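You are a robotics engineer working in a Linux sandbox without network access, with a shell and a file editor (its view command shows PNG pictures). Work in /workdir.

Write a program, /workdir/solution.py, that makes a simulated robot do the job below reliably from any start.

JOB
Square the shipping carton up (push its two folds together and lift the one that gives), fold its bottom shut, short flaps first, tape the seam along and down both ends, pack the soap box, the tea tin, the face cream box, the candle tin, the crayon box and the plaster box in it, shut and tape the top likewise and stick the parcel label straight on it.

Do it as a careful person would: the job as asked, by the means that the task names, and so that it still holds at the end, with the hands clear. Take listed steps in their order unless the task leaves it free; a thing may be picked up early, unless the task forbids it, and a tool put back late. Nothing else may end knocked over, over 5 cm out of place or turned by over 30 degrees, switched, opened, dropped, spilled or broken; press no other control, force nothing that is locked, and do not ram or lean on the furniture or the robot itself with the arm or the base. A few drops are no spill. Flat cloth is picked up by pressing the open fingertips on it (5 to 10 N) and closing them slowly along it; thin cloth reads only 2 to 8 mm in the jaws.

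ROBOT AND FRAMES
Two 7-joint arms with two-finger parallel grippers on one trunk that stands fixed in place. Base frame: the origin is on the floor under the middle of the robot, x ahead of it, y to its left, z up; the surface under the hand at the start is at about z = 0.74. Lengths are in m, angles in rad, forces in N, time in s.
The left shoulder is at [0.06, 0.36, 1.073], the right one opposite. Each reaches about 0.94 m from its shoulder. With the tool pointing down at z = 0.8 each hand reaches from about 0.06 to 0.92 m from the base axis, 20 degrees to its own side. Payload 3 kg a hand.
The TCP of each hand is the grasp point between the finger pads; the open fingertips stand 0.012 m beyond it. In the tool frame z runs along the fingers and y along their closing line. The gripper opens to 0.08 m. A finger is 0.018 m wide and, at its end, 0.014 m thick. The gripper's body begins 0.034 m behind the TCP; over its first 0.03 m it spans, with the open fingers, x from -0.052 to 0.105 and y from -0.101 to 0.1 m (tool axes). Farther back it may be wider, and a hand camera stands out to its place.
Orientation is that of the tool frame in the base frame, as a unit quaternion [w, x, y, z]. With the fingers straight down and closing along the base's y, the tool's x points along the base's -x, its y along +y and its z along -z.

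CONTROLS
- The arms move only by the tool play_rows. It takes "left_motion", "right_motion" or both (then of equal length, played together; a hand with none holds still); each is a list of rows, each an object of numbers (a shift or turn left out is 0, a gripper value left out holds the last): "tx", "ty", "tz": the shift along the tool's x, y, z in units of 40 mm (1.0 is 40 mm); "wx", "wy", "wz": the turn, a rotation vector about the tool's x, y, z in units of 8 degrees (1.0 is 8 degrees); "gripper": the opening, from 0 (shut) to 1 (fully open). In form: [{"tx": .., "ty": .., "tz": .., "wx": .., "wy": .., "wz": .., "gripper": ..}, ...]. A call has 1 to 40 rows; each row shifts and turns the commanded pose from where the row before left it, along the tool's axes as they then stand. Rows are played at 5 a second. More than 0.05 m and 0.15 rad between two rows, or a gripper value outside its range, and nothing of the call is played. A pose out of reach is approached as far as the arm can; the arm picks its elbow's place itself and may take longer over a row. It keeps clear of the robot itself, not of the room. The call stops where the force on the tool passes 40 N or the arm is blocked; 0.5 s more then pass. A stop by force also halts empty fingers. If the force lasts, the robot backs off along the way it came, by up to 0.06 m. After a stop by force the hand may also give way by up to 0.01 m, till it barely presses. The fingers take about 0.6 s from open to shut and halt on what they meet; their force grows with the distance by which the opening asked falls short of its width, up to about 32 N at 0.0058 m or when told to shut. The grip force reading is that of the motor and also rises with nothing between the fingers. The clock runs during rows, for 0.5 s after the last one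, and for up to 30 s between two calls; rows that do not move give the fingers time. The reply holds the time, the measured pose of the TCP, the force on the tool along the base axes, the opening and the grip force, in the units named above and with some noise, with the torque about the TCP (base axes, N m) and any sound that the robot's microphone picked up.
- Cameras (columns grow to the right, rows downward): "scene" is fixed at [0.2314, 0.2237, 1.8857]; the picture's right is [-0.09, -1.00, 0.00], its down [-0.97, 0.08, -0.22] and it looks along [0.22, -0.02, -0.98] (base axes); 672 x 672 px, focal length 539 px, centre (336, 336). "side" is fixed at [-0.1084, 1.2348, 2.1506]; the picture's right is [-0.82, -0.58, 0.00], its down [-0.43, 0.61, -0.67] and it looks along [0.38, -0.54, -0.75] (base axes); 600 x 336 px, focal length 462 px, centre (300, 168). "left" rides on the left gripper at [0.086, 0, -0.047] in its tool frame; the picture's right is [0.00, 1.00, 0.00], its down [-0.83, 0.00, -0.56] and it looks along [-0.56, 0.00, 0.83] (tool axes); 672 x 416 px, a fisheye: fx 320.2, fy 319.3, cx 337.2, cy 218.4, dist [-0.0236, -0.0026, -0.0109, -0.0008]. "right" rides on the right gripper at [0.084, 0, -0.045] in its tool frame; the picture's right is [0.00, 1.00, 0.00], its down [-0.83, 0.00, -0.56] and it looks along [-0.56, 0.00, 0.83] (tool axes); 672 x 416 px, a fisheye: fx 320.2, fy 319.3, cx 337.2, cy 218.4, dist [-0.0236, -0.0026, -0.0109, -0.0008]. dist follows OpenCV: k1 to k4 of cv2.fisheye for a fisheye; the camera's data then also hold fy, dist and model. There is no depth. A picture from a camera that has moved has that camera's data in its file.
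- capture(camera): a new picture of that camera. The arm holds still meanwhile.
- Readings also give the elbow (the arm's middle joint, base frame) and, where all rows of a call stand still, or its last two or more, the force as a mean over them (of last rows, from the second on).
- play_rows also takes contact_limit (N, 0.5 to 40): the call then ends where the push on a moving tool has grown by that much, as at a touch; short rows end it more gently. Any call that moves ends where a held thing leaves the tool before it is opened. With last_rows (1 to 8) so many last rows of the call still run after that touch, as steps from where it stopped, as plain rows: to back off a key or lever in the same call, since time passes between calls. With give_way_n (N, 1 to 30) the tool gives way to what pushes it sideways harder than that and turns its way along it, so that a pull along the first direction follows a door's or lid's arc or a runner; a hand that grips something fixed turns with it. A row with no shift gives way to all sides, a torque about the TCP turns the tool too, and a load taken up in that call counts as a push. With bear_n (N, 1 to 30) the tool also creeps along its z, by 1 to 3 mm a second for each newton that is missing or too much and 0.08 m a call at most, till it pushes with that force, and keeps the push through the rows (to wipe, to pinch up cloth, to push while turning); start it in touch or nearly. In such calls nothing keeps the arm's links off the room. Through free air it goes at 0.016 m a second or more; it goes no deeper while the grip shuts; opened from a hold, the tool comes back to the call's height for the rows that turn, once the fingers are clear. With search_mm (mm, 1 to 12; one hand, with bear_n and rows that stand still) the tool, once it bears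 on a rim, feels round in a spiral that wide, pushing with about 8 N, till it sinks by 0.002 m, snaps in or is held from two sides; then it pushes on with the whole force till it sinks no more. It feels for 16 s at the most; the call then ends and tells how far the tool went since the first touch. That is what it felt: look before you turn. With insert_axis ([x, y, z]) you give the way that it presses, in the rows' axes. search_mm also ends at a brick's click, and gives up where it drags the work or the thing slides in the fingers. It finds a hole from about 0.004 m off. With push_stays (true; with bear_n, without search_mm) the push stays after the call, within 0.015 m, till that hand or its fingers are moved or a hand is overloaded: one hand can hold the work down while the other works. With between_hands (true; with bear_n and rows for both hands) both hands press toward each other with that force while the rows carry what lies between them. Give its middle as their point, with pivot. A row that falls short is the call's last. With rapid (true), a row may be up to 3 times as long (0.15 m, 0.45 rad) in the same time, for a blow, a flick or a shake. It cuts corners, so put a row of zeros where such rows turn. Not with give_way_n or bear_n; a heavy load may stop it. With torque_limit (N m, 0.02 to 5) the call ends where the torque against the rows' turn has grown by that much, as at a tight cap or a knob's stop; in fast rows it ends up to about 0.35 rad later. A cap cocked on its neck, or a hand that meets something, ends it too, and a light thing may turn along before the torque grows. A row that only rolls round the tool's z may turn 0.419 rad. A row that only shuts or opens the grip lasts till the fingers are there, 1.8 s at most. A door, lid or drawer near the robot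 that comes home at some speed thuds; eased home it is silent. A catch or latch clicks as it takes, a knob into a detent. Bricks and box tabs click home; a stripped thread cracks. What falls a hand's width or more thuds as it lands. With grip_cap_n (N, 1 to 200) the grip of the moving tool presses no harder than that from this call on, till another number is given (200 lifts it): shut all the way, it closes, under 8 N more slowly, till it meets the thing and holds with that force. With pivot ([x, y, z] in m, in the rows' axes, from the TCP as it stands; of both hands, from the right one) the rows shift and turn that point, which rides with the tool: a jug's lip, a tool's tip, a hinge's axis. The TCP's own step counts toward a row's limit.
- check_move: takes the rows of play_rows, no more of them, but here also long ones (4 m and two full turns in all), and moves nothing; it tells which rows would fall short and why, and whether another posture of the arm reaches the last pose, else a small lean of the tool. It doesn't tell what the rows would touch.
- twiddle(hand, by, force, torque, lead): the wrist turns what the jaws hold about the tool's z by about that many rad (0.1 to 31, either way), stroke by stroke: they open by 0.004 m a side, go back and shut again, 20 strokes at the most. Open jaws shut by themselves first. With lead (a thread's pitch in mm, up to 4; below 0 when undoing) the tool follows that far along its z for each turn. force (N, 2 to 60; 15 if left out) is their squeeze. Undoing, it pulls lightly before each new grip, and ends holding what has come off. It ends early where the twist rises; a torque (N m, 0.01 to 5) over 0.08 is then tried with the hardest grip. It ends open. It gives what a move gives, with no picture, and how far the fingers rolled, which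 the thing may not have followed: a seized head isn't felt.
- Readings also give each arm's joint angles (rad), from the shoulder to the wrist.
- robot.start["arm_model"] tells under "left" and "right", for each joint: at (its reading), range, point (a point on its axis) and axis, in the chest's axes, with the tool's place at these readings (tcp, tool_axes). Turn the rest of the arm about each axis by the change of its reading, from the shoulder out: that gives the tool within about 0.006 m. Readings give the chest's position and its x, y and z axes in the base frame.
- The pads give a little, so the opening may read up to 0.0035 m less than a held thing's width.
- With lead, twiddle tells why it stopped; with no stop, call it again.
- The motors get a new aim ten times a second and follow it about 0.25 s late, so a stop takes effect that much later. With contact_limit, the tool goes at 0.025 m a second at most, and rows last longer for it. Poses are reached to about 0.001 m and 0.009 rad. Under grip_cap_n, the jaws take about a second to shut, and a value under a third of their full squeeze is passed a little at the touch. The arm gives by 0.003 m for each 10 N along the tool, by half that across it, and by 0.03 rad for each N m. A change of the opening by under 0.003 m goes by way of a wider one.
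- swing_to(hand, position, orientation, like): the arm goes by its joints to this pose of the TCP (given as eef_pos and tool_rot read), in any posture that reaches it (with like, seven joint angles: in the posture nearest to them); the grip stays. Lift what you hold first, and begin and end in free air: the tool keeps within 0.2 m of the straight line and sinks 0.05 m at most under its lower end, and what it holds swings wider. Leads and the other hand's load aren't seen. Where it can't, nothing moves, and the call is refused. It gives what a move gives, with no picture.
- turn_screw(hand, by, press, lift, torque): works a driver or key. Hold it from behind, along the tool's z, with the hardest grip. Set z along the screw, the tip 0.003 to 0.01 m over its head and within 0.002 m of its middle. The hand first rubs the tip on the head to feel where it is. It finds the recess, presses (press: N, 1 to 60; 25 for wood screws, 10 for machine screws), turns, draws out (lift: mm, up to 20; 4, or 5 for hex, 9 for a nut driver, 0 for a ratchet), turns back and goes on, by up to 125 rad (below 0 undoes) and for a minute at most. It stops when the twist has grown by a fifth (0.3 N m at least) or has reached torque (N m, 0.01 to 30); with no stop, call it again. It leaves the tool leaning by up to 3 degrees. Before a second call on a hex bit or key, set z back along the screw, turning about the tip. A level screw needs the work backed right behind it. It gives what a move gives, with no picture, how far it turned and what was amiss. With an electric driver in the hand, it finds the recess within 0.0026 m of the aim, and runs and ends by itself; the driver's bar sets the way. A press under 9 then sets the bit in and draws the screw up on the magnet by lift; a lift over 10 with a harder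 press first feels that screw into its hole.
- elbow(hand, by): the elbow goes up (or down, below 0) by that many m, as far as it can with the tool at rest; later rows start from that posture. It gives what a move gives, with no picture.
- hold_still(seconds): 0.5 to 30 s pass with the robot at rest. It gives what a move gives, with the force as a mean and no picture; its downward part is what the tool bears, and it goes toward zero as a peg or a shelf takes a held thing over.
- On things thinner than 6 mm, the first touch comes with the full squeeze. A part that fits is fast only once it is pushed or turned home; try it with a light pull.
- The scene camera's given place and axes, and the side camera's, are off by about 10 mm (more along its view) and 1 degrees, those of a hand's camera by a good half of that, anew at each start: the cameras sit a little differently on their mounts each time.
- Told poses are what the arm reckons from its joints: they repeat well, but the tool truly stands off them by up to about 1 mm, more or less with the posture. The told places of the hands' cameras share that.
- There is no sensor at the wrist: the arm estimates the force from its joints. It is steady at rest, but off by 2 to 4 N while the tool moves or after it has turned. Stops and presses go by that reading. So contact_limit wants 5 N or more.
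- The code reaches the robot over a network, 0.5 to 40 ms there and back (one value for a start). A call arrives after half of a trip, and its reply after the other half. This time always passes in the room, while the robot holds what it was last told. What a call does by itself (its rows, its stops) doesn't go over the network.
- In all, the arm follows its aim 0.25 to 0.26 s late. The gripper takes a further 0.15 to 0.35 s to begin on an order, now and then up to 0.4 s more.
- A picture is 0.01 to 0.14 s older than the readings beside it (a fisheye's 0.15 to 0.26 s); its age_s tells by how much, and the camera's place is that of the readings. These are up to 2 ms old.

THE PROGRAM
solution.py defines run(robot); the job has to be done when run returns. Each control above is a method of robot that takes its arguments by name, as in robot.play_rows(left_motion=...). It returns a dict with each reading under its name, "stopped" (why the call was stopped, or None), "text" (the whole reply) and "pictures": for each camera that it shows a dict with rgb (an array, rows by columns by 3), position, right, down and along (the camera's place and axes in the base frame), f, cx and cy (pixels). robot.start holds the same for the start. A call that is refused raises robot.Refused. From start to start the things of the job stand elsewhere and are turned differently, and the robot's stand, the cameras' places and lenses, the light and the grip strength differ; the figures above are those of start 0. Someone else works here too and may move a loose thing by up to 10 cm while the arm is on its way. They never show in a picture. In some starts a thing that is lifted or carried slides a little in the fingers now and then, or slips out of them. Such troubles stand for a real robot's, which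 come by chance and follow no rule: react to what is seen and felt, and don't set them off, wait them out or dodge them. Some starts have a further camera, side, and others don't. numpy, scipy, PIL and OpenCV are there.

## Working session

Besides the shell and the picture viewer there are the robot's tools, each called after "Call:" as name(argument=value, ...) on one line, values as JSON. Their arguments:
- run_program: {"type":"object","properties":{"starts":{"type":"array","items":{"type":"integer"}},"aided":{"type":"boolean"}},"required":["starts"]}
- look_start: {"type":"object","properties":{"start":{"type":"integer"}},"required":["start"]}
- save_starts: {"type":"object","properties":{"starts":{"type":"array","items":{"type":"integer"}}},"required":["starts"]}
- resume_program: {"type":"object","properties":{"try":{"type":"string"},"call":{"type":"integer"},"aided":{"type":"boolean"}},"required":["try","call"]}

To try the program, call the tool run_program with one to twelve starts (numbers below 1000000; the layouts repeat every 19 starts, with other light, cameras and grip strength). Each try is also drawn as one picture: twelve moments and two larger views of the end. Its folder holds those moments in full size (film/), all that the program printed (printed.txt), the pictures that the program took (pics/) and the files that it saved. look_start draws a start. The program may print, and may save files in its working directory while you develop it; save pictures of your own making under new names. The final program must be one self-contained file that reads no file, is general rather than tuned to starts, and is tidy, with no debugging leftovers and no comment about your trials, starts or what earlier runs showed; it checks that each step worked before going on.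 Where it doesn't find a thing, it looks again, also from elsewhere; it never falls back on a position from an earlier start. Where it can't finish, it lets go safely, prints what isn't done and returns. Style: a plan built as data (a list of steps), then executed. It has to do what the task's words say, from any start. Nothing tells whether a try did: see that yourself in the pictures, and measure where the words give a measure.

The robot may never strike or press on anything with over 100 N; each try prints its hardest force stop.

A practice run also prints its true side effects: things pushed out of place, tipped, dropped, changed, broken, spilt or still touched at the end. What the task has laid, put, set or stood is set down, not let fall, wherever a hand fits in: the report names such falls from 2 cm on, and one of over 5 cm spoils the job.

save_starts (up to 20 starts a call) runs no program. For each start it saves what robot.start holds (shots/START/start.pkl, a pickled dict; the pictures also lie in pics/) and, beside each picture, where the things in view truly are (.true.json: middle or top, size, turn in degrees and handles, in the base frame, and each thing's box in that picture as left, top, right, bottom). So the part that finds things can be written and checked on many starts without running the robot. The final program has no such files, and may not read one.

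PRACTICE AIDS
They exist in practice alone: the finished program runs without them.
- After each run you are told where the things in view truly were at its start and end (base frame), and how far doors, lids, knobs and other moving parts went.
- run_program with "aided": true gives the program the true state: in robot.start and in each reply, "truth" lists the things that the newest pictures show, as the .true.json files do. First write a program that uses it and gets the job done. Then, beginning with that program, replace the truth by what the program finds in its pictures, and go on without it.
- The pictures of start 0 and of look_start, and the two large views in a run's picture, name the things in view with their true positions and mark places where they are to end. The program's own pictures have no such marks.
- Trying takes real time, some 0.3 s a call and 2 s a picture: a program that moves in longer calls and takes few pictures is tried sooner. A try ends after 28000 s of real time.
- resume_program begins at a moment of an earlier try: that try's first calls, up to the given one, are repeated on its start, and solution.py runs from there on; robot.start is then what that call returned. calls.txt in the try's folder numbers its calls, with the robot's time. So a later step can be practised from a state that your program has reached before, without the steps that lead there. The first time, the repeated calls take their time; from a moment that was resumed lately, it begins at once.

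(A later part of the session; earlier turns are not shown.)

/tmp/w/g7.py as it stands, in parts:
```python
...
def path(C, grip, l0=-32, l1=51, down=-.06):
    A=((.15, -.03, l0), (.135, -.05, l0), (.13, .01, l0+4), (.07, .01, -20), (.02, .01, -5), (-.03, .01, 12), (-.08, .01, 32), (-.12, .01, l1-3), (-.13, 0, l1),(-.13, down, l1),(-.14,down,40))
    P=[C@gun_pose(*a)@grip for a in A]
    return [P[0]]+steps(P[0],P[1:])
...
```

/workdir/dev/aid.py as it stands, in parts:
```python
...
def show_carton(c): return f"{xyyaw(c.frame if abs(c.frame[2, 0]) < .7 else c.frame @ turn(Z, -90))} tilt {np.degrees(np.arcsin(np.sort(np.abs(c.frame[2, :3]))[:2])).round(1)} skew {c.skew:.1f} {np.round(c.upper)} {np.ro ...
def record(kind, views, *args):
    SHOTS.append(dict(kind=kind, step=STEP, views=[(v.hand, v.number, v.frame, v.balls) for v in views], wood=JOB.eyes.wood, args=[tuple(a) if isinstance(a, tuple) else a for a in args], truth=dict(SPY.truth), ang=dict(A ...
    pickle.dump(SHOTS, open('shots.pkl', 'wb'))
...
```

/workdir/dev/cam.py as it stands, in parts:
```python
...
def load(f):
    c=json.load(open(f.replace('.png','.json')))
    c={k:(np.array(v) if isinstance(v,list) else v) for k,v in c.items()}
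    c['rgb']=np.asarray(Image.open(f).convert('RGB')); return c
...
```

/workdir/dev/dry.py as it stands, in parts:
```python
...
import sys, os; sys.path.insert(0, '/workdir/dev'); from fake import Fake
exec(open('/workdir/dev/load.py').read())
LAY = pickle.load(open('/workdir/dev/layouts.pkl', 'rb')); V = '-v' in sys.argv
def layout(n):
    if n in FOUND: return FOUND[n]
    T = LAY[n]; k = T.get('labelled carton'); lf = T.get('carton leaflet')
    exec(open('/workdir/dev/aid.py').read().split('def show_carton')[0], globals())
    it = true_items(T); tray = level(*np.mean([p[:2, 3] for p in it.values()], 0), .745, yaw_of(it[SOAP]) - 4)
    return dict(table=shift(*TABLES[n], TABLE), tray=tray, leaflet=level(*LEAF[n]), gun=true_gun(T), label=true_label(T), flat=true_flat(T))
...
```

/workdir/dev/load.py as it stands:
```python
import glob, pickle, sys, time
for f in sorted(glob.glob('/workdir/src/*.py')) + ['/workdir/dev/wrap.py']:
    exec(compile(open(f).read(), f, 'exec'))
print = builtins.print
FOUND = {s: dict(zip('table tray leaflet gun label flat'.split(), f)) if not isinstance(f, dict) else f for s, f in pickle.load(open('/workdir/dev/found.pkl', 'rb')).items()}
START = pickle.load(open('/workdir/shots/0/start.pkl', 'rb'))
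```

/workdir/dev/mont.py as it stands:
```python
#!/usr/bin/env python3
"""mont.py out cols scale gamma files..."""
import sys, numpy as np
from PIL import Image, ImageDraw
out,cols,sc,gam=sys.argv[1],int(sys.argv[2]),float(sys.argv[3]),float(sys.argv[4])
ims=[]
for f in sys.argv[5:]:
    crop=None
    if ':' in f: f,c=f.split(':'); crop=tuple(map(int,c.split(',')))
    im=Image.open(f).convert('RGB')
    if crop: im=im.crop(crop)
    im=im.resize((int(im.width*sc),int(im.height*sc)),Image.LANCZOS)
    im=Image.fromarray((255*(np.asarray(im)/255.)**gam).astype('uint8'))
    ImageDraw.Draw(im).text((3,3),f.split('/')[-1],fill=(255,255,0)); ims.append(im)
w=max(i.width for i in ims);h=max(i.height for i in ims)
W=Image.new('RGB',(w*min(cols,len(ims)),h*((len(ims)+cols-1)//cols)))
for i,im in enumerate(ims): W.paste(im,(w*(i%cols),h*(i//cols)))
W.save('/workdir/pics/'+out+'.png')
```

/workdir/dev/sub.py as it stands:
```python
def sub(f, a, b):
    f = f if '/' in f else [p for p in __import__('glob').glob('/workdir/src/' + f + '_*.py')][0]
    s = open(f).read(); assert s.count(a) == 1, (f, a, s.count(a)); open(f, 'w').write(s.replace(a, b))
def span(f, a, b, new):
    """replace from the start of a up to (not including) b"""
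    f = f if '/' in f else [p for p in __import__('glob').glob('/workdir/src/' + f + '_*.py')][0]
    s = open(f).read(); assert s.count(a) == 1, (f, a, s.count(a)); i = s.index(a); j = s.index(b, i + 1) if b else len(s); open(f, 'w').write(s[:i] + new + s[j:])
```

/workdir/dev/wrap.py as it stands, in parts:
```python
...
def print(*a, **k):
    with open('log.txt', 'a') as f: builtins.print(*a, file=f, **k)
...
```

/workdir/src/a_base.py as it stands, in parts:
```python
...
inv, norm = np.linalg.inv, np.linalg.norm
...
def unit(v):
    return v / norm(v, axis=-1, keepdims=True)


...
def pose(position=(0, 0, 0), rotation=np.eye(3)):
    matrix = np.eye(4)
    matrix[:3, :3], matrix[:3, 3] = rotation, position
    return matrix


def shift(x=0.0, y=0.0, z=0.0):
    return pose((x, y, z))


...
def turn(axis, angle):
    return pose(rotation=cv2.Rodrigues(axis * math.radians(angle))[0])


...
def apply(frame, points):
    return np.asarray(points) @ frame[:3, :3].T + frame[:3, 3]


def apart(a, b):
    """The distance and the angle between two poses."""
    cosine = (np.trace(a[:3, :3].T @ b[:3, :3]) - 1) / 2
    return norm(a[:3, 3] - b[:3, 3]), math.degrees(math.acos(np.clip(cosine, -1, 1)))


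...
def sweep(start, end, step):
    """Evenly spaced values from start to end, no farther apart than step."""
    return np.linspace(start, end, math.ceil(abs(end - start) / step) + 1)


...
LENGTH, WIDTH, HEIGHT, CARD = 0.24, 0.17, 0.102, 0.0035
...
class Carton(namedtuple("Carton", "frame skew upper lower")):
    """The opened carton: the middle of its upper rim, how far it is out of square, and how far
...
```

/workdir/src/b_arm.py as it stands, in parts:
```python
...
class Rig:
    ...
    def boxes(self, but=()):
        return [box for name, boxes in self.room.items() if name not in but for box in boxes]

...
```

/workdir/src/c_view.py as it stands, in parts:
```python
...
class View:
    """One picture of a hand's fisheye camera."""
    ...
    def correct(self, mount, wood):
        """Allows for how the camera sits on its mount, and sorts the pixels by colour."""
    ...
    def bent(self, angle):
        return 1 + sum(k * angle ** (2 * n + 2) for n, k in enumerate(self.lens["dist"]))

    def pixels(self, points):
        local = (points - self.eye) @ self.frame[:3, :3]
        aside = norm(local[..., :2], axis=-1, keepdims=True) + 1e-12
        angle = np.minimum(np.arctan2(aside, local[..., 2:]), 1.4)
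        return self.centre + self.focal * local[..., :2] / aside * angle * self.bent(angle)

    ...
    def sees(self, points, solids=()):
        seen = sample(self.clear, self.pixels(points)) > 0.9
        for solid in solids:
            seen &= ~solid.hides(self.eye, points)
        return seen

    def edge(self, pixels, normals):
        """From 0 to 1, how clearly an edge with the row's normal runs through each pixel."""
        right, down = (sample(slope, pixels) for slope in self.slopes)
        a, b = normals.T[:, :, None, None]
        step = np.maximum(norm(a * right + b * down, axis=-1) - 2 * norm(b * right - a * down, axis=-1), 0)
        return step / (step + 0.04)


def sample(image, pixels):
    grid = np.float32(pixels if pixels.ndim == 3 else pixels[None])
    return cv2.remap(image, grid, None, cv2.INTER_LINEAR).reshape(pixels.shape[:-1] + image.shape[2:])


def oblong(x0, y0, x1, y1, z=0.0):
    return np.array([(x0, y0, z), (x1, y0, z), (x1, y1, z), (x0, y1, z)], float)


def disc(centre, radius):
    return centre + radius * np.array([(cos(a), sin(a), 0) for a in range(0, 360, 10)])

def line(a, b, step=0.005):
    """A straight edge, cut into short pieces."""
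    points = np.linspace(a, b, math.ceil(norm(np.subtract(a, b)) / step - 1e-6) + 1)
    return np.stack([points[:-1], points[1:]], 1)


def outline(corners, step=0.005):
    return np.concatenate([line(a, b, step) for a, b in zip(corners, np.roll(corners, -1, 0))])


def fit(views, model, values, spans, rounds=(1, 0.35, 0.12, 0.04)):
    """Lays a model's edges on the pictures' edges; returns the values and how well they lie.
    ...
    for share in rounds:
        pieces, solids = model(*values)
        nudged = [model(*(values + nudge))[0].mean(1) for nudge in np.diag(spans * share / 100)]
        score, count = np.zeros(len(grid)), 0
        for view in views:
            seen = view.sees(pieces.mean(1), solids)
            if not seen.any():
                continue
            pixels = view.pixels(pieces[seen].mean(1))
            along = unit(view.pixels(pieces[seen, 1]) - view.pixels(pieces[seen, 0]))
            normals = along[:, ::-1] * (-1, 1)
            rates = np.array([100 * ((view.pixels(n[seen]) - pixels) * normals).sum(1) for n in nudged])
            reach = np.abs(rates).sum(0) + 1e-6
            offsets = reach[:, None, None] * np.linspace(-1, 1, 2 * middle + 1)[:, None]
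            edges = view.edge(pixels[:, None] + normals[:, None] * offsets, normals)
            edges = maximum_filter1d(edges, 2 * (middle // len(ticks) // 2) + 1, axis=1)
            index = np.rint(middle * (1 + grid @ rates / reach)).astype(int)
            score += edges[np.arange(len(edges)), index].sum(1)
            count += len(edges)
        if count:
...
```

View /workdir/pics/m.png

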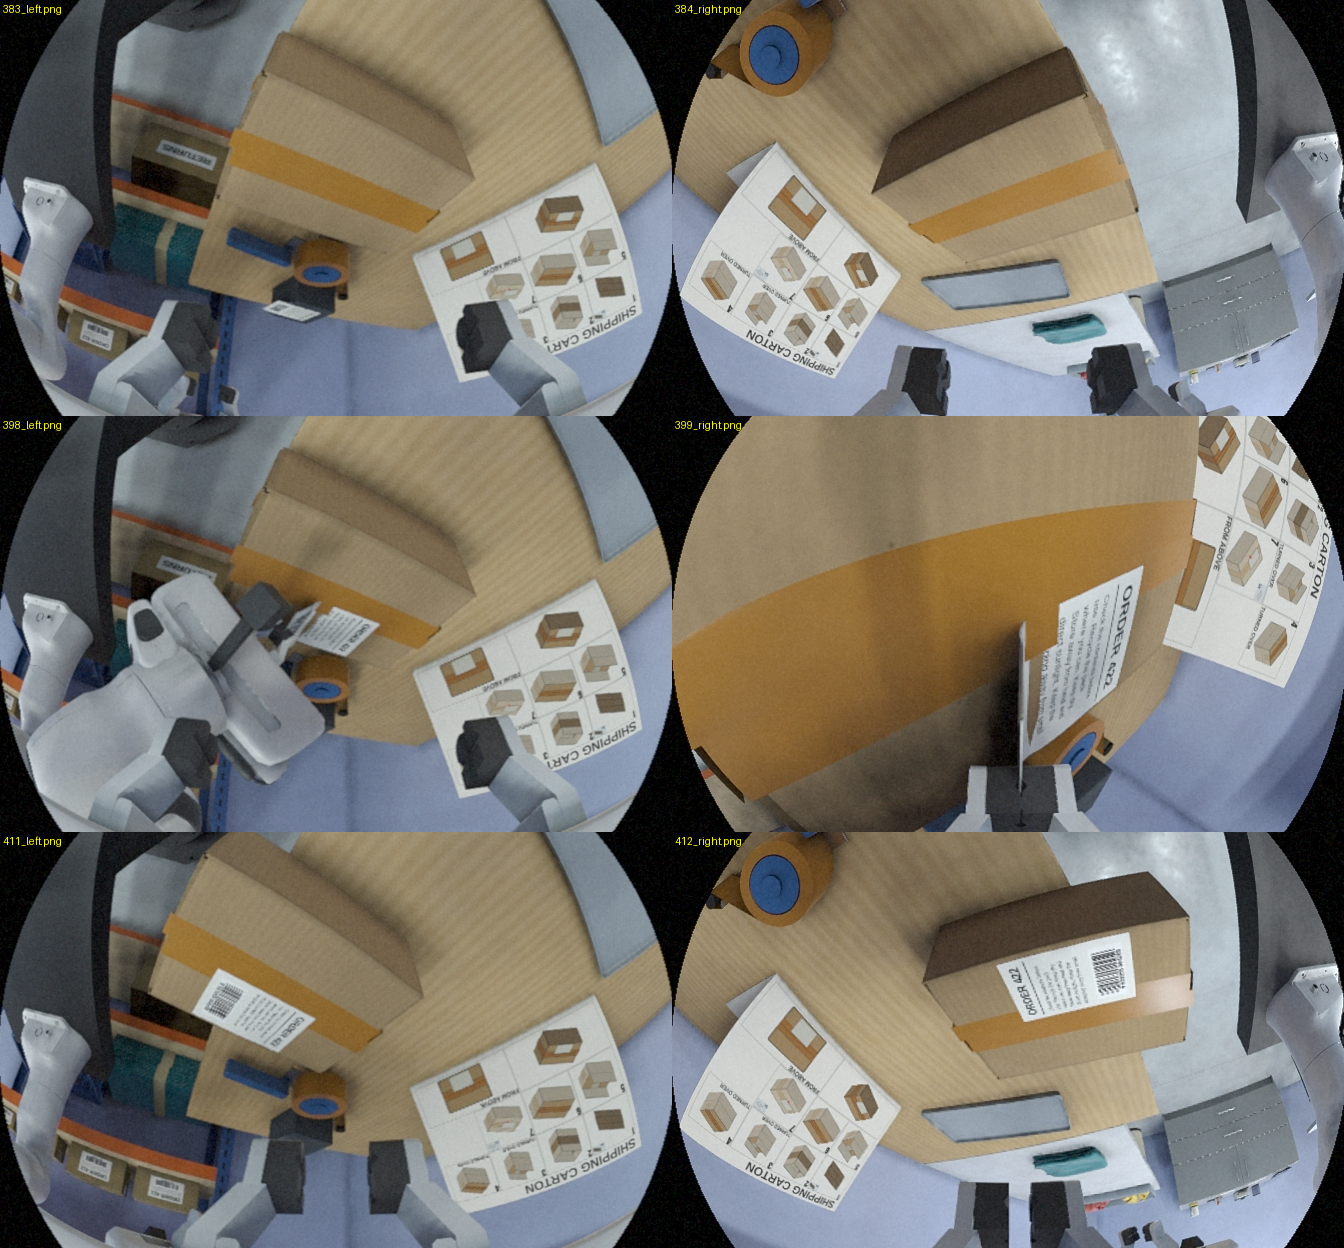

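```bash
cd /workdir && python3 dev/mont.py m 1 3 1 runs/048_start12/film.png:280,780,560,900 runs/048_start12/film.png:1000,640,1280,760; python3 - <<'E'
import pickle,json
L=pickle.load(open('/workdir/dev/layouts.pkl','rb'))
for n,e in L[12].items(): print(n, {k:v for k,v in e.items() if k not in('name','box')})
S=pickle.load(open('/workdir/runs/050_start12/shots.pkl','rb'))
for s in S[-1:]:
    for n,e in s['truth'].items(): print(n, {k:v for k,v in e.items() if k not in('name','box')})
E
```

```text
shipping carton {'centre': [0.573, 0.151, 0.742], 'size': [0.24, 0.101, 0.004], 'yaw': -93.0, 'tilt': 0, 'foot_top_z': [0.74, 0.743]}
soap box {'centre': [0.839, 0.378, 0.758], 'size': [0.075, 0.048, 0.028], 'yaw': 170.0, 'tilt': 0, 'foot_top_z': [0.744, 0.772]}
shipping carton inside {'top': [0.529, 0.153, 0.828], 'size': [0.228, 0.158], 'yaw': -93.0}
tea tin {'centre': [0.741, 0.399, 0.765], 'size': [0.05, 0.05, 0.042], 'yaw': -173.0, 'tilt': 0, 'foot_top_z': [0.744, 0.786]}
face cream box {'centre': [0.643, 0.421, 0.765], 'size': [0.048, 0.048, 0.042], 'yaw': 163.0, 'tilt': 0, 'foot_top_z': [0.744, 0.786]}
candle tin {'centre': [0.857, 0.461, 0.761], 'size': [0.052, 0.052, 0.034], 'yaw': 132.0, 'tilt': 0, 'foot_top_z': [0.744, 0.778]}
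crayon box {'centre': [0.76, 0.483, 0.754], 'size': [0.078, 0.045, 0.02], 'yaw': 165.0, 'tilt': 0, 'foot_top_z': [0.744, 0.764]}
plaster box {'centre': [0.662, 0.505, 0.757], 'size': [0.07, 0.044, 0.026], 'yaw': 171.0, 'tilt': 0, 'foot_top_z': [0.744, 0.77]}
parcel label {'centre': [0.641, -0.369, 0.815], 'size': [0.076, 0.114, 0.0], 'yaw': -101.0, 'tilt': 0, 'foot_top_z': [0.814, 0.816]}
shipping carton back bottom flap {'centre': [0.47, -0.013, 0.752], 'handles': [[0.433, -0.05, 0.752]], 'moves': 'turns', 'axis': [-0.06, -1.0, 0.0], 'pivot': [0.513, -0.016, 0.752], 'now': 0.0, 'shut_open': [90.0, 0.0]}
shipping carton back wall {'centre': [0.563, -0.019, 0.752], 'moves': 'turns', 'axis': [-1.0, 0.06, 0.0], 'pivot': [0.557, -0.139, 0.75], 'now': 178.0, 'shut_open': [90.0, 0.0]}
shipping carton left bottom flap {'centre': [0.485, 0.191, 0.749], 'handles': [[0.449, 0.166, 0.75]], 'moves': 'turns', 'axis': [-0.06, -1.0, 0.03], 'pivot': [0.529, 0.189, 0.749], 'now': 0.0, 'shut_open': [90.0, 0.0]}
shipping carton left wall {'centre': [0.575, 0.186, 0.749], 'moves': 'turns', 'axis': [-1.0, 0.06, 0.0], 'pivot': [0.57, 0.101, 0.75], 'now': 2.0, 'shut_open': [90.0, 0.0]}
shipping carton back top flap {'centre': [0.657, -0.024, 0.752], 'handles': [[0.692, -0.026, 0.752]], 'moves': 'turns', 'axis': [0.06, 1.0, 0.0], 'pivot': [0.614, -0.022, 0.752], 'now': 0.0, 'shut_open': [90.0, 0.0]}
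shipping carton front bottom flap {'centre': [0.48, 0.156, 0.742], 'handles': [[0.447, 0.197, 0.742]], 'moves': 'turns', 'axis': [0.06, 1.0, 0.0], 'pivot': [0.523, 0.154, 0.742], 'now': 0.0, 'shut_open': [90.0, 0.0]}
blue tape gun {'centre': [0.586, -0.202, 0.769], 'size': [0.307, 0.125, 0.058], 'yaw': -9.0, 'tilt': 0, 'foot_top_z': [0.74, 0.798], 'handles': [[0.491, -0.205, 0.769]]}
label feeder {'centre': [0.666, -0.373, 0.777], 'size': [0.12, 0.118, 0.075], 'yaw': -101.0, 'tilt': 0, 'foot_top_z': [0.74, 0.815]}
shipping carton left top flap {'centre': [0.665, 0.181, 0.749], 'handles': [[0.7, 0.179, 0.749]], 'moves': 'turns', 'axis': [0.06, 1.0, -0.03], 'pivot': [0.622, 0.183, 0.749], 'now': 0.0, 'shut_open': [90.0, 0.0]}
shipping carton front top flap {'centre': [0.667, 0.145, 0.742], 'handles': [[0.702, 0.143, 0.742]], 'moves': 'turns', 'axis': [-0.06, -1.0, 0.0], 'pivot': [0.624, 0.148, 0.742], 'now': 0.0, 'shut_open': [90.0, 0.0]}
shipping carton right wall {'centre': [0.561, -0.054, 0.745], 'moves': 'turns', 'axis': [-1.0, 0.06, 0.0], 'pivot': [0.566, 0.031, 0.743], 'now': 2.0, 'shut_open': [90.0, 0.0]}
picking tray {'centre': [0.75, 0.441, 0.747], 'size': [0.32, 0.19, 0.014], 'yaw': 167.0, 'tilt': 0, 'foot_top_z': [0.74, 0.754]}
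shipping carton right bottom flap {'centre': [0.472, -0.049, 0.745], 'handles': [[0.439, -0.019, 0.744]], 'moves': 'turns', 'axis': [0.06, 1.0, -0.03], 'pivot': [0.515, -0.051, 0.745], 'now': -0.0, 'shut_open': [90.0, 0.0]}
shipping carton {'centre': [0.455, 0.173, 0.792], 'size': [0.24, 0.101, 0.004], 'yaw': -10.0, 'tilt': 90, 'foot_top_z': [0.742, 0.843]}
parcel label {'centre': [0.43, 0.043, 0.845], 'size': [0.076, 0.114, 0.0], 'yaw': -100.0, 'tilt': 0, 'foot_top_z': [0.845, 0.846]}
shipping carton front top flap {'centre': [0.447, 0.13, 0.843], 'handles': [[0.441, 0.096, 0.843]], 'moves': 'turns', 'axis': [0.98, -0.18, 0.0], 'pivot': [0.455, 0.173, 0.843], 'now': 90.1, 'shut_open': [90.0, 0.0]}
shipping carton back top flap {'centre': [0.437, 0.043, 0.843], 'handles': [[0.444, 0.078, 0.843]], 'moves': 'turns', 'axis': [-0.98, 0.18, 0.0], 'pivot': [0.43, 0.001, 0.843], 'now': 90.1, 'shut_open': [90.0, 0.0]}
shipping carton left top flap {'centre': [0.365, 0.103, 0.839], 'handles': [[0.399, 0.098, 0.839]], 'moves': 'turns', 'axis': [0.14, 0.99, 0.0], 'pivot': [0.322, 0.109, 0.839], 'now': 89.9, 'shut_open': [90.0, 0.0]}
shipping carton right top flap {'centre': [0.519, 0.071, 0.839], 'handles': [[0.485, 0.076, 0.839]], 'moves': 'turns', 'axis': [-0.14, -0.99, 0.0], 'pivot': [0.562, 0.065, 0.839], 'now': 89.9, 'shut_open': [90.0, 0.0]}
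shipping carton back wall {'centre': [0.43, 0.001, 0.792], 'moves': 'turns', 'axis': [0.0, 0.0, -1.0], 'pivot': [0.548, -0.019, 0.792], 'now': 92.3, 'shut_open': [90.0, 0.0]}
shipping carton left wall {'centre': [0.322, 0.109, 0.792], 'moves': 'turns', 'axis': [0.0, 0.0, -1.0], 'pivot': [0.312, 0.024, 0.792], 'now': 87.7, 'shut_open': [90.0, 0.0]}
shipping carton right wall {'centre': [0.562, 0.065, 0.792], 'moves': 'turns', 'axis': [0.0, 0.0, -1.0], 'pivot': [0.572, 0.149, 0.792], 'now': 87.7, 'shut_open': [90.0, 0.0]}
blue tape gun {'centre': [0.595, -0.203, 0.769], 'size': [0.307, 0.125, 0.058], 'yaw': -10.0, 'tilt': 0, 'foot_top_z': [0.74, 0.798], 'handles': [[0.5, -0.203, 0.769]]}
```

View /workdir/pics/m.png

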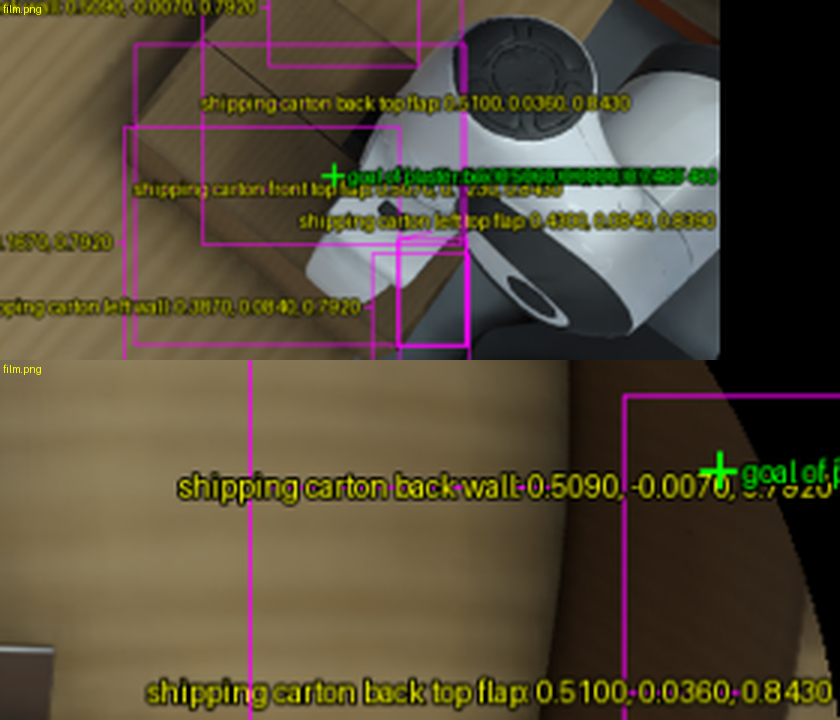

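```bash
cd /workdir
cat > dev/data.py <<'E'
"""recorded views with truth"""
exec(open('/workdir/dev/load.py').read())
import json, os
from PIL import Image
exec(open('/workdir/dev/aid.py').read().split('def record(')[0])
def shots(pattern, kind=None):
    for d in sorted(glob.glob('/workdir/runs/' + pattern)):
        if not os.path.exists(d + '/shots.pkl'): continue
        pics = [p for p in sorted(glob.glob(d + '/pics/*.png'), key=lambda p: int(os.path.basename(p).split('_')[0])) if '/000_' not in p]
        for k, s in enumerate(pickle.load(open(d + '/shots.pkl', 'rb'))):
            if kind and s['kind'] != kind: continue
            s['name'] = f"{os.path.basename(d).replace('start', '')}:{k} step {s['step']}"; s['files'] = [pics[v[1] - 1] for v in s['views']]
            yield s
def views_of(s):
    out = []
    for (hand, n, frame, balls), f in zip(s['views'], s['files']):
        assert hand in f
        p = json.load(open(f[:-3] + 'json')); p['rgb'] = np.asarray(Image.open(f).convert('RGB'))
        v = View(p, hand, balls); v.rgb = p['rgb']; out.append(v.correct(inv(v.frame) @ frame, s['wood']))
    return out
def draw(view, *sets, gamma=.7, scale=1):
    im = np.ascontiguousarray(np.uint8(255 * (view.rgb / 255) ** gamma)); im = cv2.resize(im, None, fx=scale, fy=scale, interpolation=cv2.INTER_CUBIC)
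    for (pieces, solids), col in zip(sets, ((0, 255, 0), (255, 0, 0), (0, 0, 255))):
        for p in view.pixels(pieces.mean(1)[view.sees(pieces.mean(1), solids)]): cv2.circle(im, tuple(np.int32(np.rint((p + .5) * scale - .5))), 0 if scale == 1 else 1, col, -1)
    return im
def save(ims, cols=2, name='m'):
    ims = ims + [ims[0] * 0] * (-len(ims) % cols)
    Image.fromarray(np.vstack([np.hstack(ims[i:i + cols]) for i in range(0, len(ims), cols)])).save(f'/workdir/pics/{name}.png')
E
python3 - <<'E'
exec(open('/workdir/dev/data.py').read())
import collections
C=collections.Counter()
for s in shots('*'):
    C[s['name'].split(':')[0], s['kind']]+=1
print(dict(C))
E
cat runs/050_start12/pics/383_left.json
```

```text
{"position": [0.3814, 0.2997, 1.0681], "right": [0.8659, 0.5002, -0.0011], "down": [0.3005, -0.5185, 0.8006], "along": [0.3997, -0.6936, -0.5993], "f": 320.2, "cx": 337.2, "cy": 218.4, "fy": 319.3, "dist": [-0.0236, -0.0026, -0.0109, -0.0008], "model": "fisheye", "age_s": 0.245}Traceback (most recent call last):
  File "<stdin>", line 4, in <module>
  File "<string>", line 12, in shots
IndexError: list index out of range
```

```bash
cd /workdir && for d in runs/*/; do if [ -f $d/shots.pkl ]; then echo $d $(ls $d/pics/*.png 2>/dev/null| wc -l) $(python3 -c "
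import pickle;S=pickle.load(open('$d/shots.pkl','rb'));print(len(S),[v[:2] for v in S[-1]['views']][-1])"); fi; done; ls runs/046_start12/pics/*.png | xargs -n1 basename | tr '\n' ' '; echo;  ls runs/048_start12/pics/*.png | xargs -n1 basename | tr '\n' ' '; head -30 runs/048_start12/calls.txt; tail -5 runs/050_start12/calls.txt
```

```text
runs/033_start0/ 21 3 ('right', 32)
runs/033_start12/ 21 3 ('right', 32)
runs/033_start3/ 21 3 ('right', 32)
runs/033_start6/ 29 7 ('right', 80)
runs/036_start0/ 29 7 ('right', 22)
runs/036_start12/ 34 9 ('right', 25)
runs/036_start18/ 19 2 ('right', 12)
runs/036_start3/ 46 16 ('right', 39)
runs/038_start0/ 32 9 ('right', 25)
runs/038_start12/ 32 9 ('right', 25)
runs/038_start3/ 32 9 ('right', 25)
runs/046_start0/ 32 9 ('right', 25)
runs/046_start12/ 46 16 ('left', 38)
runs/046_start2/ 17 1 ('right', 10)
runs/046_start8/ 32 9 ('right', 25)
runs/048_start12/ 29 12 ('right', 24)
runs/049_start12/ 5 1 ('right', 1)
runs/050_start12/ 7 3 ('right', 7)
000_left.png 000_right.png 000_scene.png 000_side.png 003_left.png 004_right.png 008_left.png 009_right.png 012_left.png 013_right.png 017_left.png 018_right.png 021_left.png 022_right.png 026_left.png 027_right.png 036_left.png 037_right.png 057_left.png 058_right.png 074_left.png 075_right.png 085_left.png 086_right.png 096_left.png 097_right.png 114_left.png 115_right.png 119_right.png 148_left.png 149_right.png 159_left.png 160_right.png 171_left.png 172_right.png 181_left.png 182_right.png 190_left.png 191_right.png 199_left.png 200_right.png 203_left.png 204_right.png 213_scene.png 214_left.png 215_right.png 
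183_right.png 191_left.png 192_right.png 200_left.png 201_right.png 204_left.png 205_right.png 223_left.png 224_right.png 241_left.png 242_right.png 259_left.png 260_right.png 273_left.png 274_right.png 292_left.png 293_right.png 310_left.png 311_right.png 318_left.png 319_right.png 327_left.png 328_right.png 343_left.png 344_right.png 347_right.png 348_scene.png 349_left.png 350_right.png 1 1.4 s play_rows
2 2.4 s hold_still
3 2.4 s capture
4 2.4 s capture
5 4.8 s play_rows
6 5.8 s hold_still
7 5.8 s capture
8 5.8 s capture
9 8.8 s play_rows
10 9.8 s hold_still
11 9.8 s capture
12 9.8 s capture
13 12.6 s play_rows
14 13.6 s hold_still
15 13.6 s capture
16 13.6 s capture
17 16.2 s play_rows
18 17.2 s hold_still
19 17.2 s capture
20 17.2 s capture
21 31.3 s play_rows
22 32.3 s hold_still
23 32.3 s capture
24 32.3 s capture
25 34.0 s play_rows
26 35.3 s play_rows
27 37.0 s play_rows
28 38.1 s play_rows
29 41.0 s play_rows
30 42.0 s hold_still
359 618.4 s play_rows
360 619.4 s play_rows
361 620.4 s hold_still
362 620.4 s capture
363 620.4 s capture
```

```bash
cd /workdir && python3 - <<'E'
exec(open('dev/sub.py').read())
span('/workdir/dev/data.py',"        for k, s in enumerate(pickle","def views_of",'''        S = pickle.load(open(d + '/shots.pkl', 'rb'))
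        ok = lambda o: all(v[1] + o <= len(pics) and v[0] in pics[v[1] - 1 + o] and norm(json.load(open(pics[v[1] - 1 + o][:-3] + 'json'))['position'] - v[2][:3, 3]) < .025 for s in S for v in s['views'])
        off = next((o for o in (0, 1, 2) if ok(o)), None)
        if off is None: continue
        for k, s in enumerate(S):
            if kind and s['kind'] != kind: continue
            s['name'] = f"{os.path.basename(d).replace('start', '')}:{k} step {s['step']}"; s['files'] = [pics[v[1] - 1 + off] for v in s['views']]
            yield s
''')
E
cat > /tmp/v1.py <<'E'
exec(open('/workdir/dev/data.py').read())
def panel_edges(panels, step=0.012):
    return np.concatenate([apply(frame @ turn(X, 90), outline(oblong(-half, 0, half, length, z), step))
                           for frame, half, length in panels for z in (-CARD / 2, CARD / 2)])
ims=[]
for s in list(shots('046_start12','carton')):
    print(s['name'])
    if s['name'].split(':')[1].split()[0] in sys.argv[1:]:
        c=Carton(*s['args'][1])
        ims+=[draw(v,(panel_edges(c.panels(),.008),c.boxes())) for v in views_of(s)]
save(ims)
E
python3 /tmp/v1.py 3 4 6 10
```

```text
046_12:3 step 2
046_12:4 step 3
046_12:5 step 4
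046_12:6 step 5
046_12:7 step 6
046_12:9 step 9
046_12:10 step 10
046_12:11 step 10
046_12:12 step 11
046_12:13 step 12
046_12:14 step 13
```

View /workdir/pics/m.png

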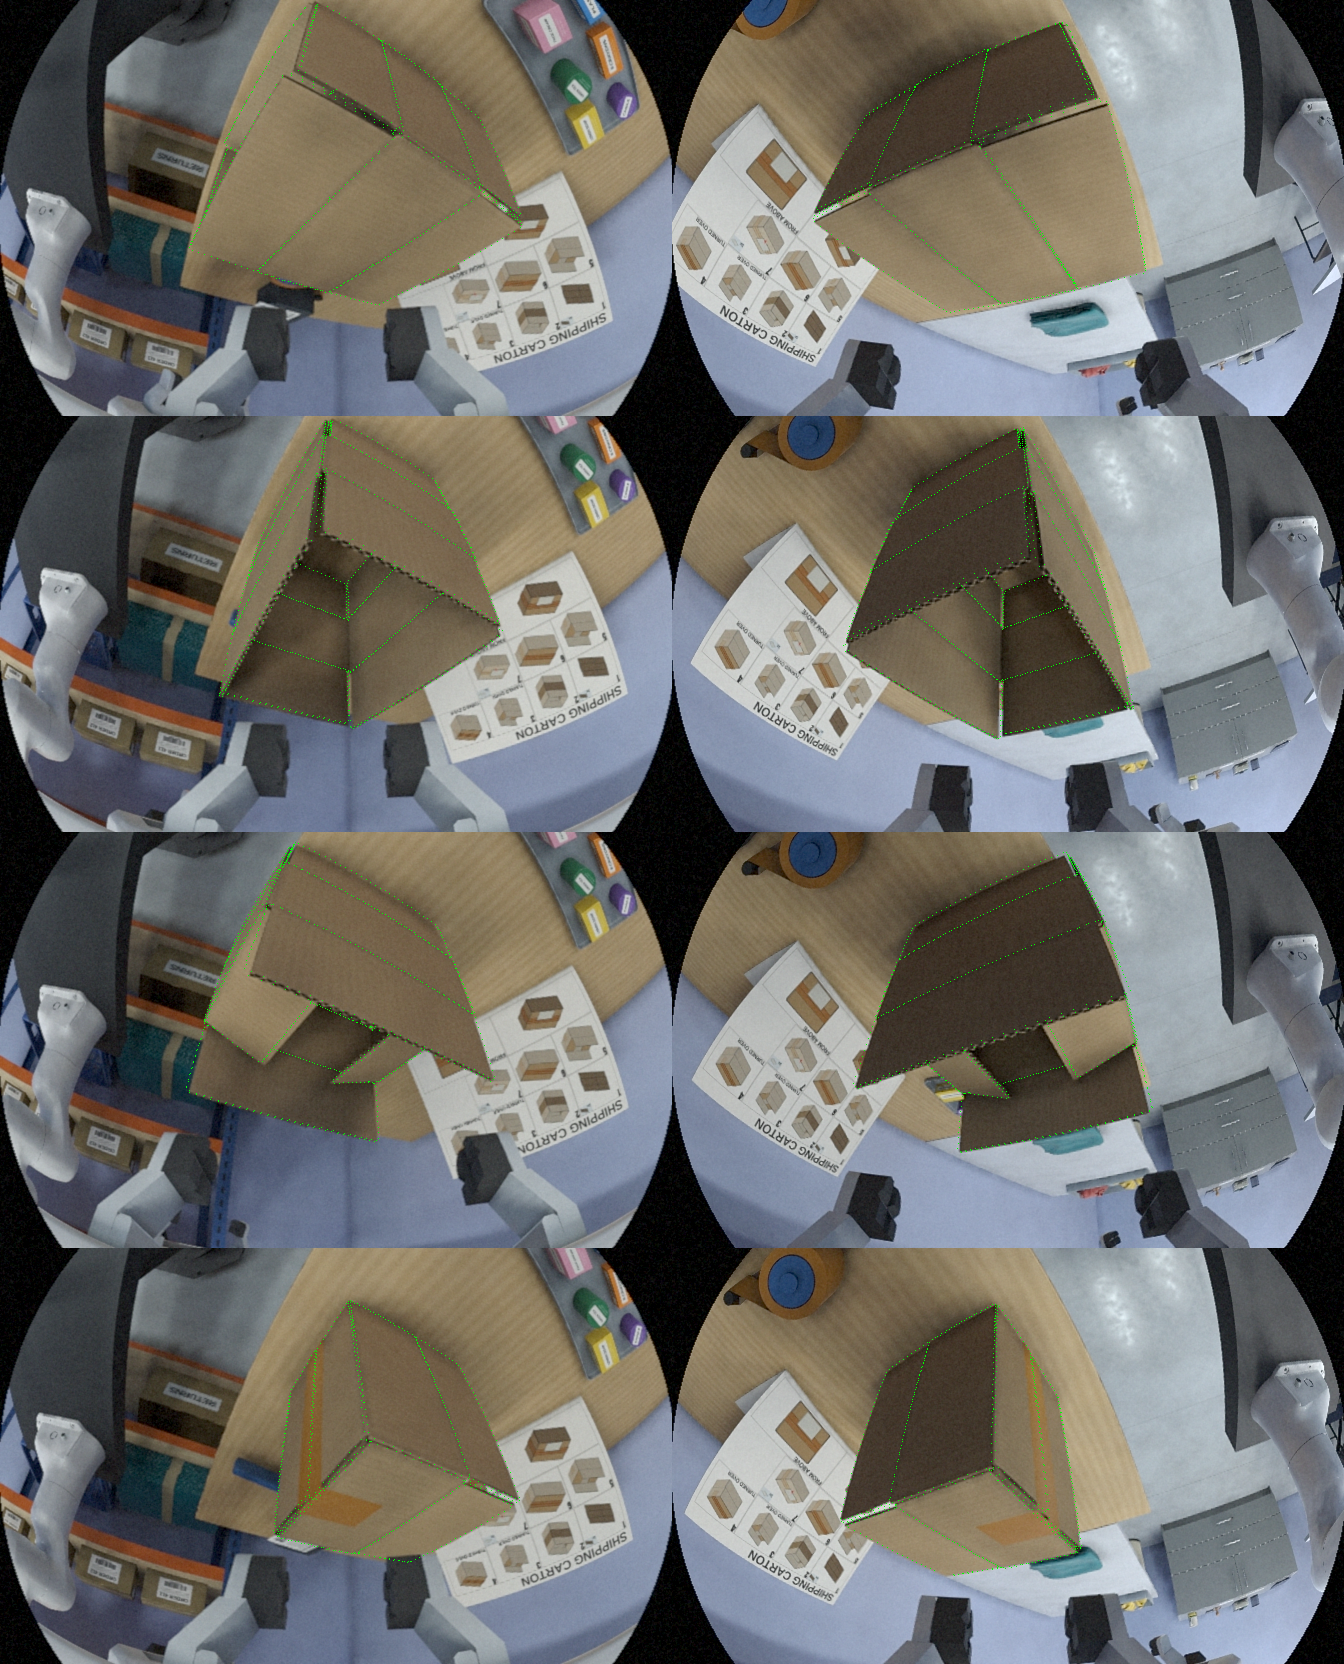

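```bash
cd /workdir && cat >> src/d_find.py <<'E'


def panel_edges(panels, step, creases=True):
    faces = (-CARD / 2, CARD / 2) if step < 0.02 else (0,)
    return np.concatenate([apply(frame @ turn(X, 90), line(corners[k - 1], corners[k], step))
                           for frame, half, length in panels for z in faces
                           for corners in [oblong(-half, 0, half, length, z)] for k in range(4) if creases or k != 1])


def carton_edges(carton, step):
    """The flaps' outlines and the walls' corners; a crease shows only once it is bent."""
    panels = list(carton.panels())
    flaps = zip(panels[1::3] + panels[2::3], [*carton.upper, *carton.lower])
    return np.concatenate([panel_edges([panel], step, abs(angle) > 15) for panel, angle in flaps]
                          + [apply(frame, line((x, 0, 0), (x, 0, length), step))
                             for frame, half, length in panels[::3] for x in (-half, half)])


def fit_carton(views, carton, spans, step, rounds):
    def moved(x, y, yaw, skew=carton.skew):
        frame = pose(carton.frame[:3, 3] + (x, y, 0), turn(Z, yaw)[:3, :3] @ carton.frame[:3, :3])
        return carton._replace(frame=frame, skew=skew)

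    def model(*values):
        return carton_edges(moved(*values), step), moved(*values).boxes()

    values, quality = fit(views, model, (0, 0, 0, carton.skew)[:len(spans)], spans, rounds)
    return moved(*values), quality


def fit_flaps(views, carton):
    """The angle of each upper flap at which most of its outline shows."""
    upper = list(carton.upper)

    def support(k, angle):
        trial = carton._replace(upper=upper[:k] + [angle] + upper[k + 1:])
        pieces = panel_edges([list(trial.panels())[3 * k + 1]], 0.008, False)
        edges = [view.along(pieces[view.sees(pieces.mean(1), trial.boxes())]) for view in views]
        return (np.concatenate(edges) - 0.15).sum() - abs(angle - carton.upper[k]) / 20

    for k in (2, 3, 0, 1):
        upper[k] = max(range(-70, 91, 2), key=lambda angle: support(k, angle))
    return carton._replace(upper=upper)


def find_carton(views, guess):
    starts = [guess._replace(frame=shift(x, y) @ guess.frame) for x in sweep(-0.1, 0.1, 0.05) for y in sweep(-0.1, 0.1, 0.05)]
    rough = sorted((fit_carton(views, start, (0.03, 0.03, 12), 0.025, (1,)) for start in starts), key=lambda f: -f[1])
    carton, _ = max((fit_carton(views, c, (0.012, 0.012, 4, 8), 0.012, (1, 0.4)) for c, _ in rough[:3]), key=lambda f: f[1])
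    if carton.frame[2, 2] > 0.5:
        carton = fit_flaps(views, carton)
    return fit_carton(views, carton, (0.004, 0.004, 1.5, 2), 0.008, (1, 0.35, 0.12))
E
python3 - <<'E'
exec(open('/workdir/dev/sub.py').read())
sub('c','''        return step / (step + 0.04)
''','''        return step / (step + 0.04)

    def across(self, pieces):
        """Where the pieces of an edge lie in the picture, and their normals there."""
        ends = self.pixels(pieces)
        return ends.mean(1), unit(ends[:, 1] - ends[:, 0])[:, ::-1] * (-1, 1)

    def along(self, pieces):
        """How clearly an edge runs along each piece, within a pixel."""
        if not len(pieces):
            return []
        pixels, normals = self.across(pieces)
        return self.edge(pixels[:, None] + normals[:, None] * [[-1], [0], [1]], normals).max(1)
''')
sub('c','''            pixels = view.pixels(pieces[seen].mean(1))
            along = unit(view.pixels(pieces[seen, 1]) - view.pixels(pieces[seen, 0]))
            normals = along[:, ::-1] * (-1, 1)
''','''            pixels, normals = view.pixels(pieces[seen].mean(1)), view.across(pieces[seen])[1]
''')
E
cat > /tmp/v2.py <<'E'
exec(open('/workdir/dev/data.py').read())
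for s in shots(sys.argv[1],'carton'):
    g,c=Carton(*s['args'][0]),Carton(*s['args'][1]); V=views_of(s); t=time.time()
    f,q=find_carton(V,g)
    d=f.frame[:2,3]-c.frame[:2,3]
    print(s['name'],f'q {q:.2f} d',(d*1000).round(1),f'a {apart(f.frame,c.frame)[1]:.1f} skew {f.skew-c.skew:.1f}',np.round(np.subtract(f.upper,c.upper)),'guess off',round(apart(g.frame,c.frame)[0]*1000),round(apart(g.frame,c.frame)[1]),f'{time.time()-t:.1f}s',flush=True)
E
export OMP_NUM_THREADS=1; python3 /tmp/v2.py '046_start12' & python3 /tmp/v2.py '04[89]*'; wait;  python3 /tmp/v2.py '050*'
```

```text
046_12:3 step 2 q 0.49 d [0.1 2.2] a 1.2 skew -1.1 [0. 0. 0. 0.] guess off 3 0 0.5s
048_12:0 step 12 q 0.56 d [ 1.7 -1.7] a 0.4 skew 1.0 [51.  3.  1. -1.] guess off 1 1 1.2s
046_12:4 step 3 q 0.53 d [0.1 1.1] a 0.1 skew 0.4 [-2.  0. -2. -0.] guess off 2 0 1.1s
048_12:1 step 13 q 0.56 d [-0.8  0.4] a 0.1 skew -0.1 [-1.  7. -0. -0.] guess off 1 0 1.3s
046_12:5 step 4 q 0.62 d [ 1.  -0.8] a 0.1 skew 1.6 [ 0. -6.  1. -0.] guess off 4 0 1.1s
048_12:8 step 20 q 0.52 d [-0.   0.3] a 0.2 skew -0.7 [ 0. -4.  1. -0.] guess off 0 1 1.3s
046_12:6 step 5 q 0.53 d [0.6 2.6] a 0.3 skew -1.1 [-68.   2.   1.   2.] guess off 1 1 1.1s
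048_12:9 step 21 q 0.55 d [ 0.8 -0.7] a 0.4 skew 0.0 [ 0. -4.  0.  0.] guess off 1 0 1.2s
046_12:7 step 6 q 0.54 d [ 0.6 -0.9] a 0.5 skew -0.8 [-60. -64.  -4.  -2.] guess off 2 1 1.0s
048_12:10 step 22 q 0.49 d [ 0.2 -0.5] a 0.7 skew 1.0 [-60.   1.   2.   0.] guess off 8 1 1.2s
046_12:9 step 9 q 0.45 d [-0.6  2.1] a 0.6 skew -1.7 [-88. -46. -14. -66.] guess off 3 1 1.2s
046_12:10 step 10 q 0.43 d [1.5 3.6] a 2.5 skew -2.0 [0. 0. 0. 0.] guess off 1 2 0.5s
048_12:11 step 23 q 0.57 d [ 1.5 -1.1] a 0.2 skew 1.0 [-152.   21.   -0.   -0.] guess off 1 0 1.1s
046_12:11 step 10 q 0.63 d [-2.1 -0.8] a 0.1 skew 0.4 [ 0. -7.  1. -1.] guess off 2 1 1.2s
046_12:12 step 11 q 0.58 d [-0.7  0.5] a 0.3 skew 0.3 [ 0. -7.  1.  1.] guess off 0 0 1.1s
046_12:13 step 12 q 0.55 d [1.8 0. ] a 0.3 skew 0.7 [-2. -2.  1.  1.] guess off 1 0 1.2s
046_12:14 step 13 q 0.51 d [ 0.5 -0.5] a 0.6 skew 0.4 [-2. -4.  0.  1.] guess off 0 0 1.3s
050_12:0 step 26 q 0.38 d [-1.5  0.7] a 0.3 skew 0.8 [ -90.  -46.  -14. -118.] guess off 5 1 1.2s
050_12:2 step 27 q 0.43 d [0.1 0.9] a 0.3 skew 0.1 [-114.  -60.  -14.  -12.] guess off 72 10 1.2s
```

```bash
cd /workdir && cat > /tmp/v3.py <<'E'
exec(open('/workdir/dev/data.py').read())
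for s in shots(sys.argv[1],'carton'):
    g,c=Carton(*s['args'][0]),Carton(*s['args'][1]); V=views_of(s)
    if c.frame[2,2]<.5: continue
    c0=c; c=fit_carton(V,c,(.004,.004,1.5,2),.008,(1,.35))[0]
    out=[]
    for k in range(4):
        def support(angle):
            u=list(c.upper); u[k]=angle; trial=c._replace(upper=u)
            pieces = panel_edges([list(trial.panels())[3 * k + 1]], 0.008, False)
            e=np.concatenate([view.along(pieces[view.sees(pieces.mean(1), trial.boxes())]) for view in V])
            return (e.sum()+.2*20)/(len(e)+20)
        A=np.arange(-70,91,2); S=np.array([support(a) for a in A]); near=np.abs(A-c.upper[k])<=8; far=np.abs(A-c.upper[k])>16
        out.append(f'{c.upper[k]:4.0f}: {A[near][S[near].argmax()]-c.upper[k]:3.0f} {S[near].max():.2f} |{A[far][S[far].argmax()]:4d} {S[far].max():.2f}')
    print(s['name'][:16].ljust(16),*out,flush=True)
E
export OMP_NUM_THREADS=1; python3 /tmp/v3.py '046_start*' > /tmp/w/o1 & python3 /tmp/v3.py '04[89]*'; wait; cat /tmp/w/o1
```

```text
048_12:0 step 12  -49:  -7 0.53 |   2 0.58  -49:   5 0.51 | -28 0.36   -1:   1 0.59 | -50 0.46    1:   1 0.72 | -18 0.49
048_12:1 step 13  -49:  -1 0.61 |   2 0.51  -49:   5 0.51 |  46 0.40  -48:   2 0.62 |  -6 0.44  -48:  -0 0.54 |   2 0.42
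048_12:8 step 20    6:   0 0.68 |  86 0.32    6:  -4 0.66 |  88 0.32  -47:  -1 0.62 |  -6 0.43  -48:  -0 0.64 | -14 0.47
048_12:9 step 21    6:   0 0.63 |  80 0.25    6:  -4 0.62 | -56 0.41  -14:   0 0.64 | -36 0.42  -14:   0 0.63 | -32 0.42
048_12:10 step 2   64:  -0 0.23 |   4 0.42   65:  -1 0.64 |  46 0.34  -14:   0 0.55 |  90 0.43  -14:   0 0.56 |  88 0.51
048_12:11 step 2   90:   0 0.30 |  28 0.45   65:   7 0.19 |  86 0.35   90:  -2 0.60 | -66 0.35   90:  -0 0.43 | -48 0.42
046_0:4 step 3     -0:   2 0.44 | -18 0.36    0:   0 0.58 | -42 0.38    0:  -2 0.73 | -66 0.37    0:  -0 0.63 | -64 0.51
046_0:5 step 4     -0:   2 0.65 | -42 0.32    0:  -6 0.68 | -18 0.35   -1:   1 0.64 | -42 0.39    0:   2 0.67 | -54 0.37
046_0:6 step 5     69:  -1 0.25 |  -8 0.35   70:   2 0.70 |  24 0.31   -1:   1 0.55 |  86 0.42   -1:  -1 0.68 | -54 0.34
046_0:7 step 6     90:  -2 0.31 |  28 0.39   90:   0 0.28 |  26 0.26   90:  -0 0.61 | -10 0.32   90:  -2 0.40 |  58 0.42
046_12:4 step 3     0:   0 0.48 | -24 0.37    0:   0 0.62 | -24 0.40    0:  -2 0.76 | -64 0.37    0:  -0 0.64 | -24 0.36
046_12:5 step 4     0:   0 0.75 |  86 0.21    0:  -6 0.67 | -54 0.40   -1:   1 0.64 | -44 0.45    0:  -0 0.68 | -48 0.44
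046_12:6 step 5    70:   2 0.26 |   6 0.43   70:  -0 0.66 |  46 0.24   -1:   1 0.60 | -46 0.48    0:  -0 0.60 |  90 0.44
046_12:7 step 6    90:   0 0.30 |  30 0.39   90:   0 0.28 |  26 0.30   90:  -2 0.59 |  74 0.24   90:  -0 0.36 |  58 0.45
046_12:9 step 9    90:   0 0.33 |   2 0.37   90:   0 0.26 |  44 0.32   90:  -2 0.38 |  74 0.54   90:  -2 0.28 |  24 0.44
046_12:11 step 1    0:   0 0.75 |  18 0.23    1:  -5 0.63 | -56 0.32    1:   1 0.63 | -50 0.44    1:  -1 0.66 | -44 0.44
046_12:12 step 1    0:   0 0.65 |  20 0.23    1:  -5 0.58 | -56 0.32   -1:   1 0.64 |  88 0.42    1:  -1 0.68 | -48 0.45
046_12:13 step 1   -8:  -2 0.65 |   8 0.29  -10:  -4 0.59 | -26 0.43   -1:   1 0.59 | -52 0.44    1:   1 0.72 | -16 0.47
046_12:14 step 1   -8:   0 0.66 |   8 0.29  -10:  -4 0.58 | -26 0.42  -28:   0 0.57 |  90 0.41  -29:  -1 0.64 | -12 0.44
046_8:4 step 3     -0:  -4 0.47 | -26 0.33    0:   0 0.63 | -20 0.37    0:  -2 0.74 | -64 0.37    0:  -0 0.63 | -26 0.33
046_8:5 step 4     -0:   0 0.64 | -70 0.35    0:  -6 0.67 | -50 0.38   -1:   1 0.62 | -48 0.41    0:  -0 0.72 | -52 0.45
046_8:6 step 5     70:   0 0.27 |   2 0.43   71:   1 0.67 |  48 0.31   -1:   1 0.57 |  90 0.48   -1:  -1 0.71 | -46 0.38
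046_8:7 step 6     90:   0 0.26 |  28 0.38   90:   0 0.25 |  26 0.27   90:  -2 0.61 |  -8 0.31   90:  -0 0.44 |  56 0.41
```

```bash
cd /workdir && cat > /tmp/v4.py <<'E'
exec(open('/workdir/dev/data.py').read())
ims=[]
for s in shots('046_start12','carton'):
    if s['step'] not in (4,5): continue
    g,c=Carton(*s['args'][0]),Carton(*s['args'][1]); V=views_of(s)
    c=fit_carton(V,c,(.004,.004,1.5,2),.008,(1,.35))[0]
    for v in V:
        P=list(c.panels())
        pieces = panel_edges([P[1],P[4]], 0.008, False)
        im=draw(v,(pieces,c.boxes()),scale=2); ims.append(im[150:700,330:1030])
        p=panel_edges([P[1]], 0.008, False); m=v.sees(p.mean(1),c.boxes()); e=np.zeros(len(p))-1; e[m]=v.along(p[m]); print(''.join('.' if x<0 else str(int(x*10)) for x in e))
save(ims)
E
python3 /tmp/v4.py
```

```text
99999899999..........88878988802899999999998888998899980509999989797999888867788898883
999999999989999999999970000000208999999999989.........89999999999988888888889899998889
......................002000020000000................389888888988001200120000010......
..............................000013000000099999999990..................00001300000000
```

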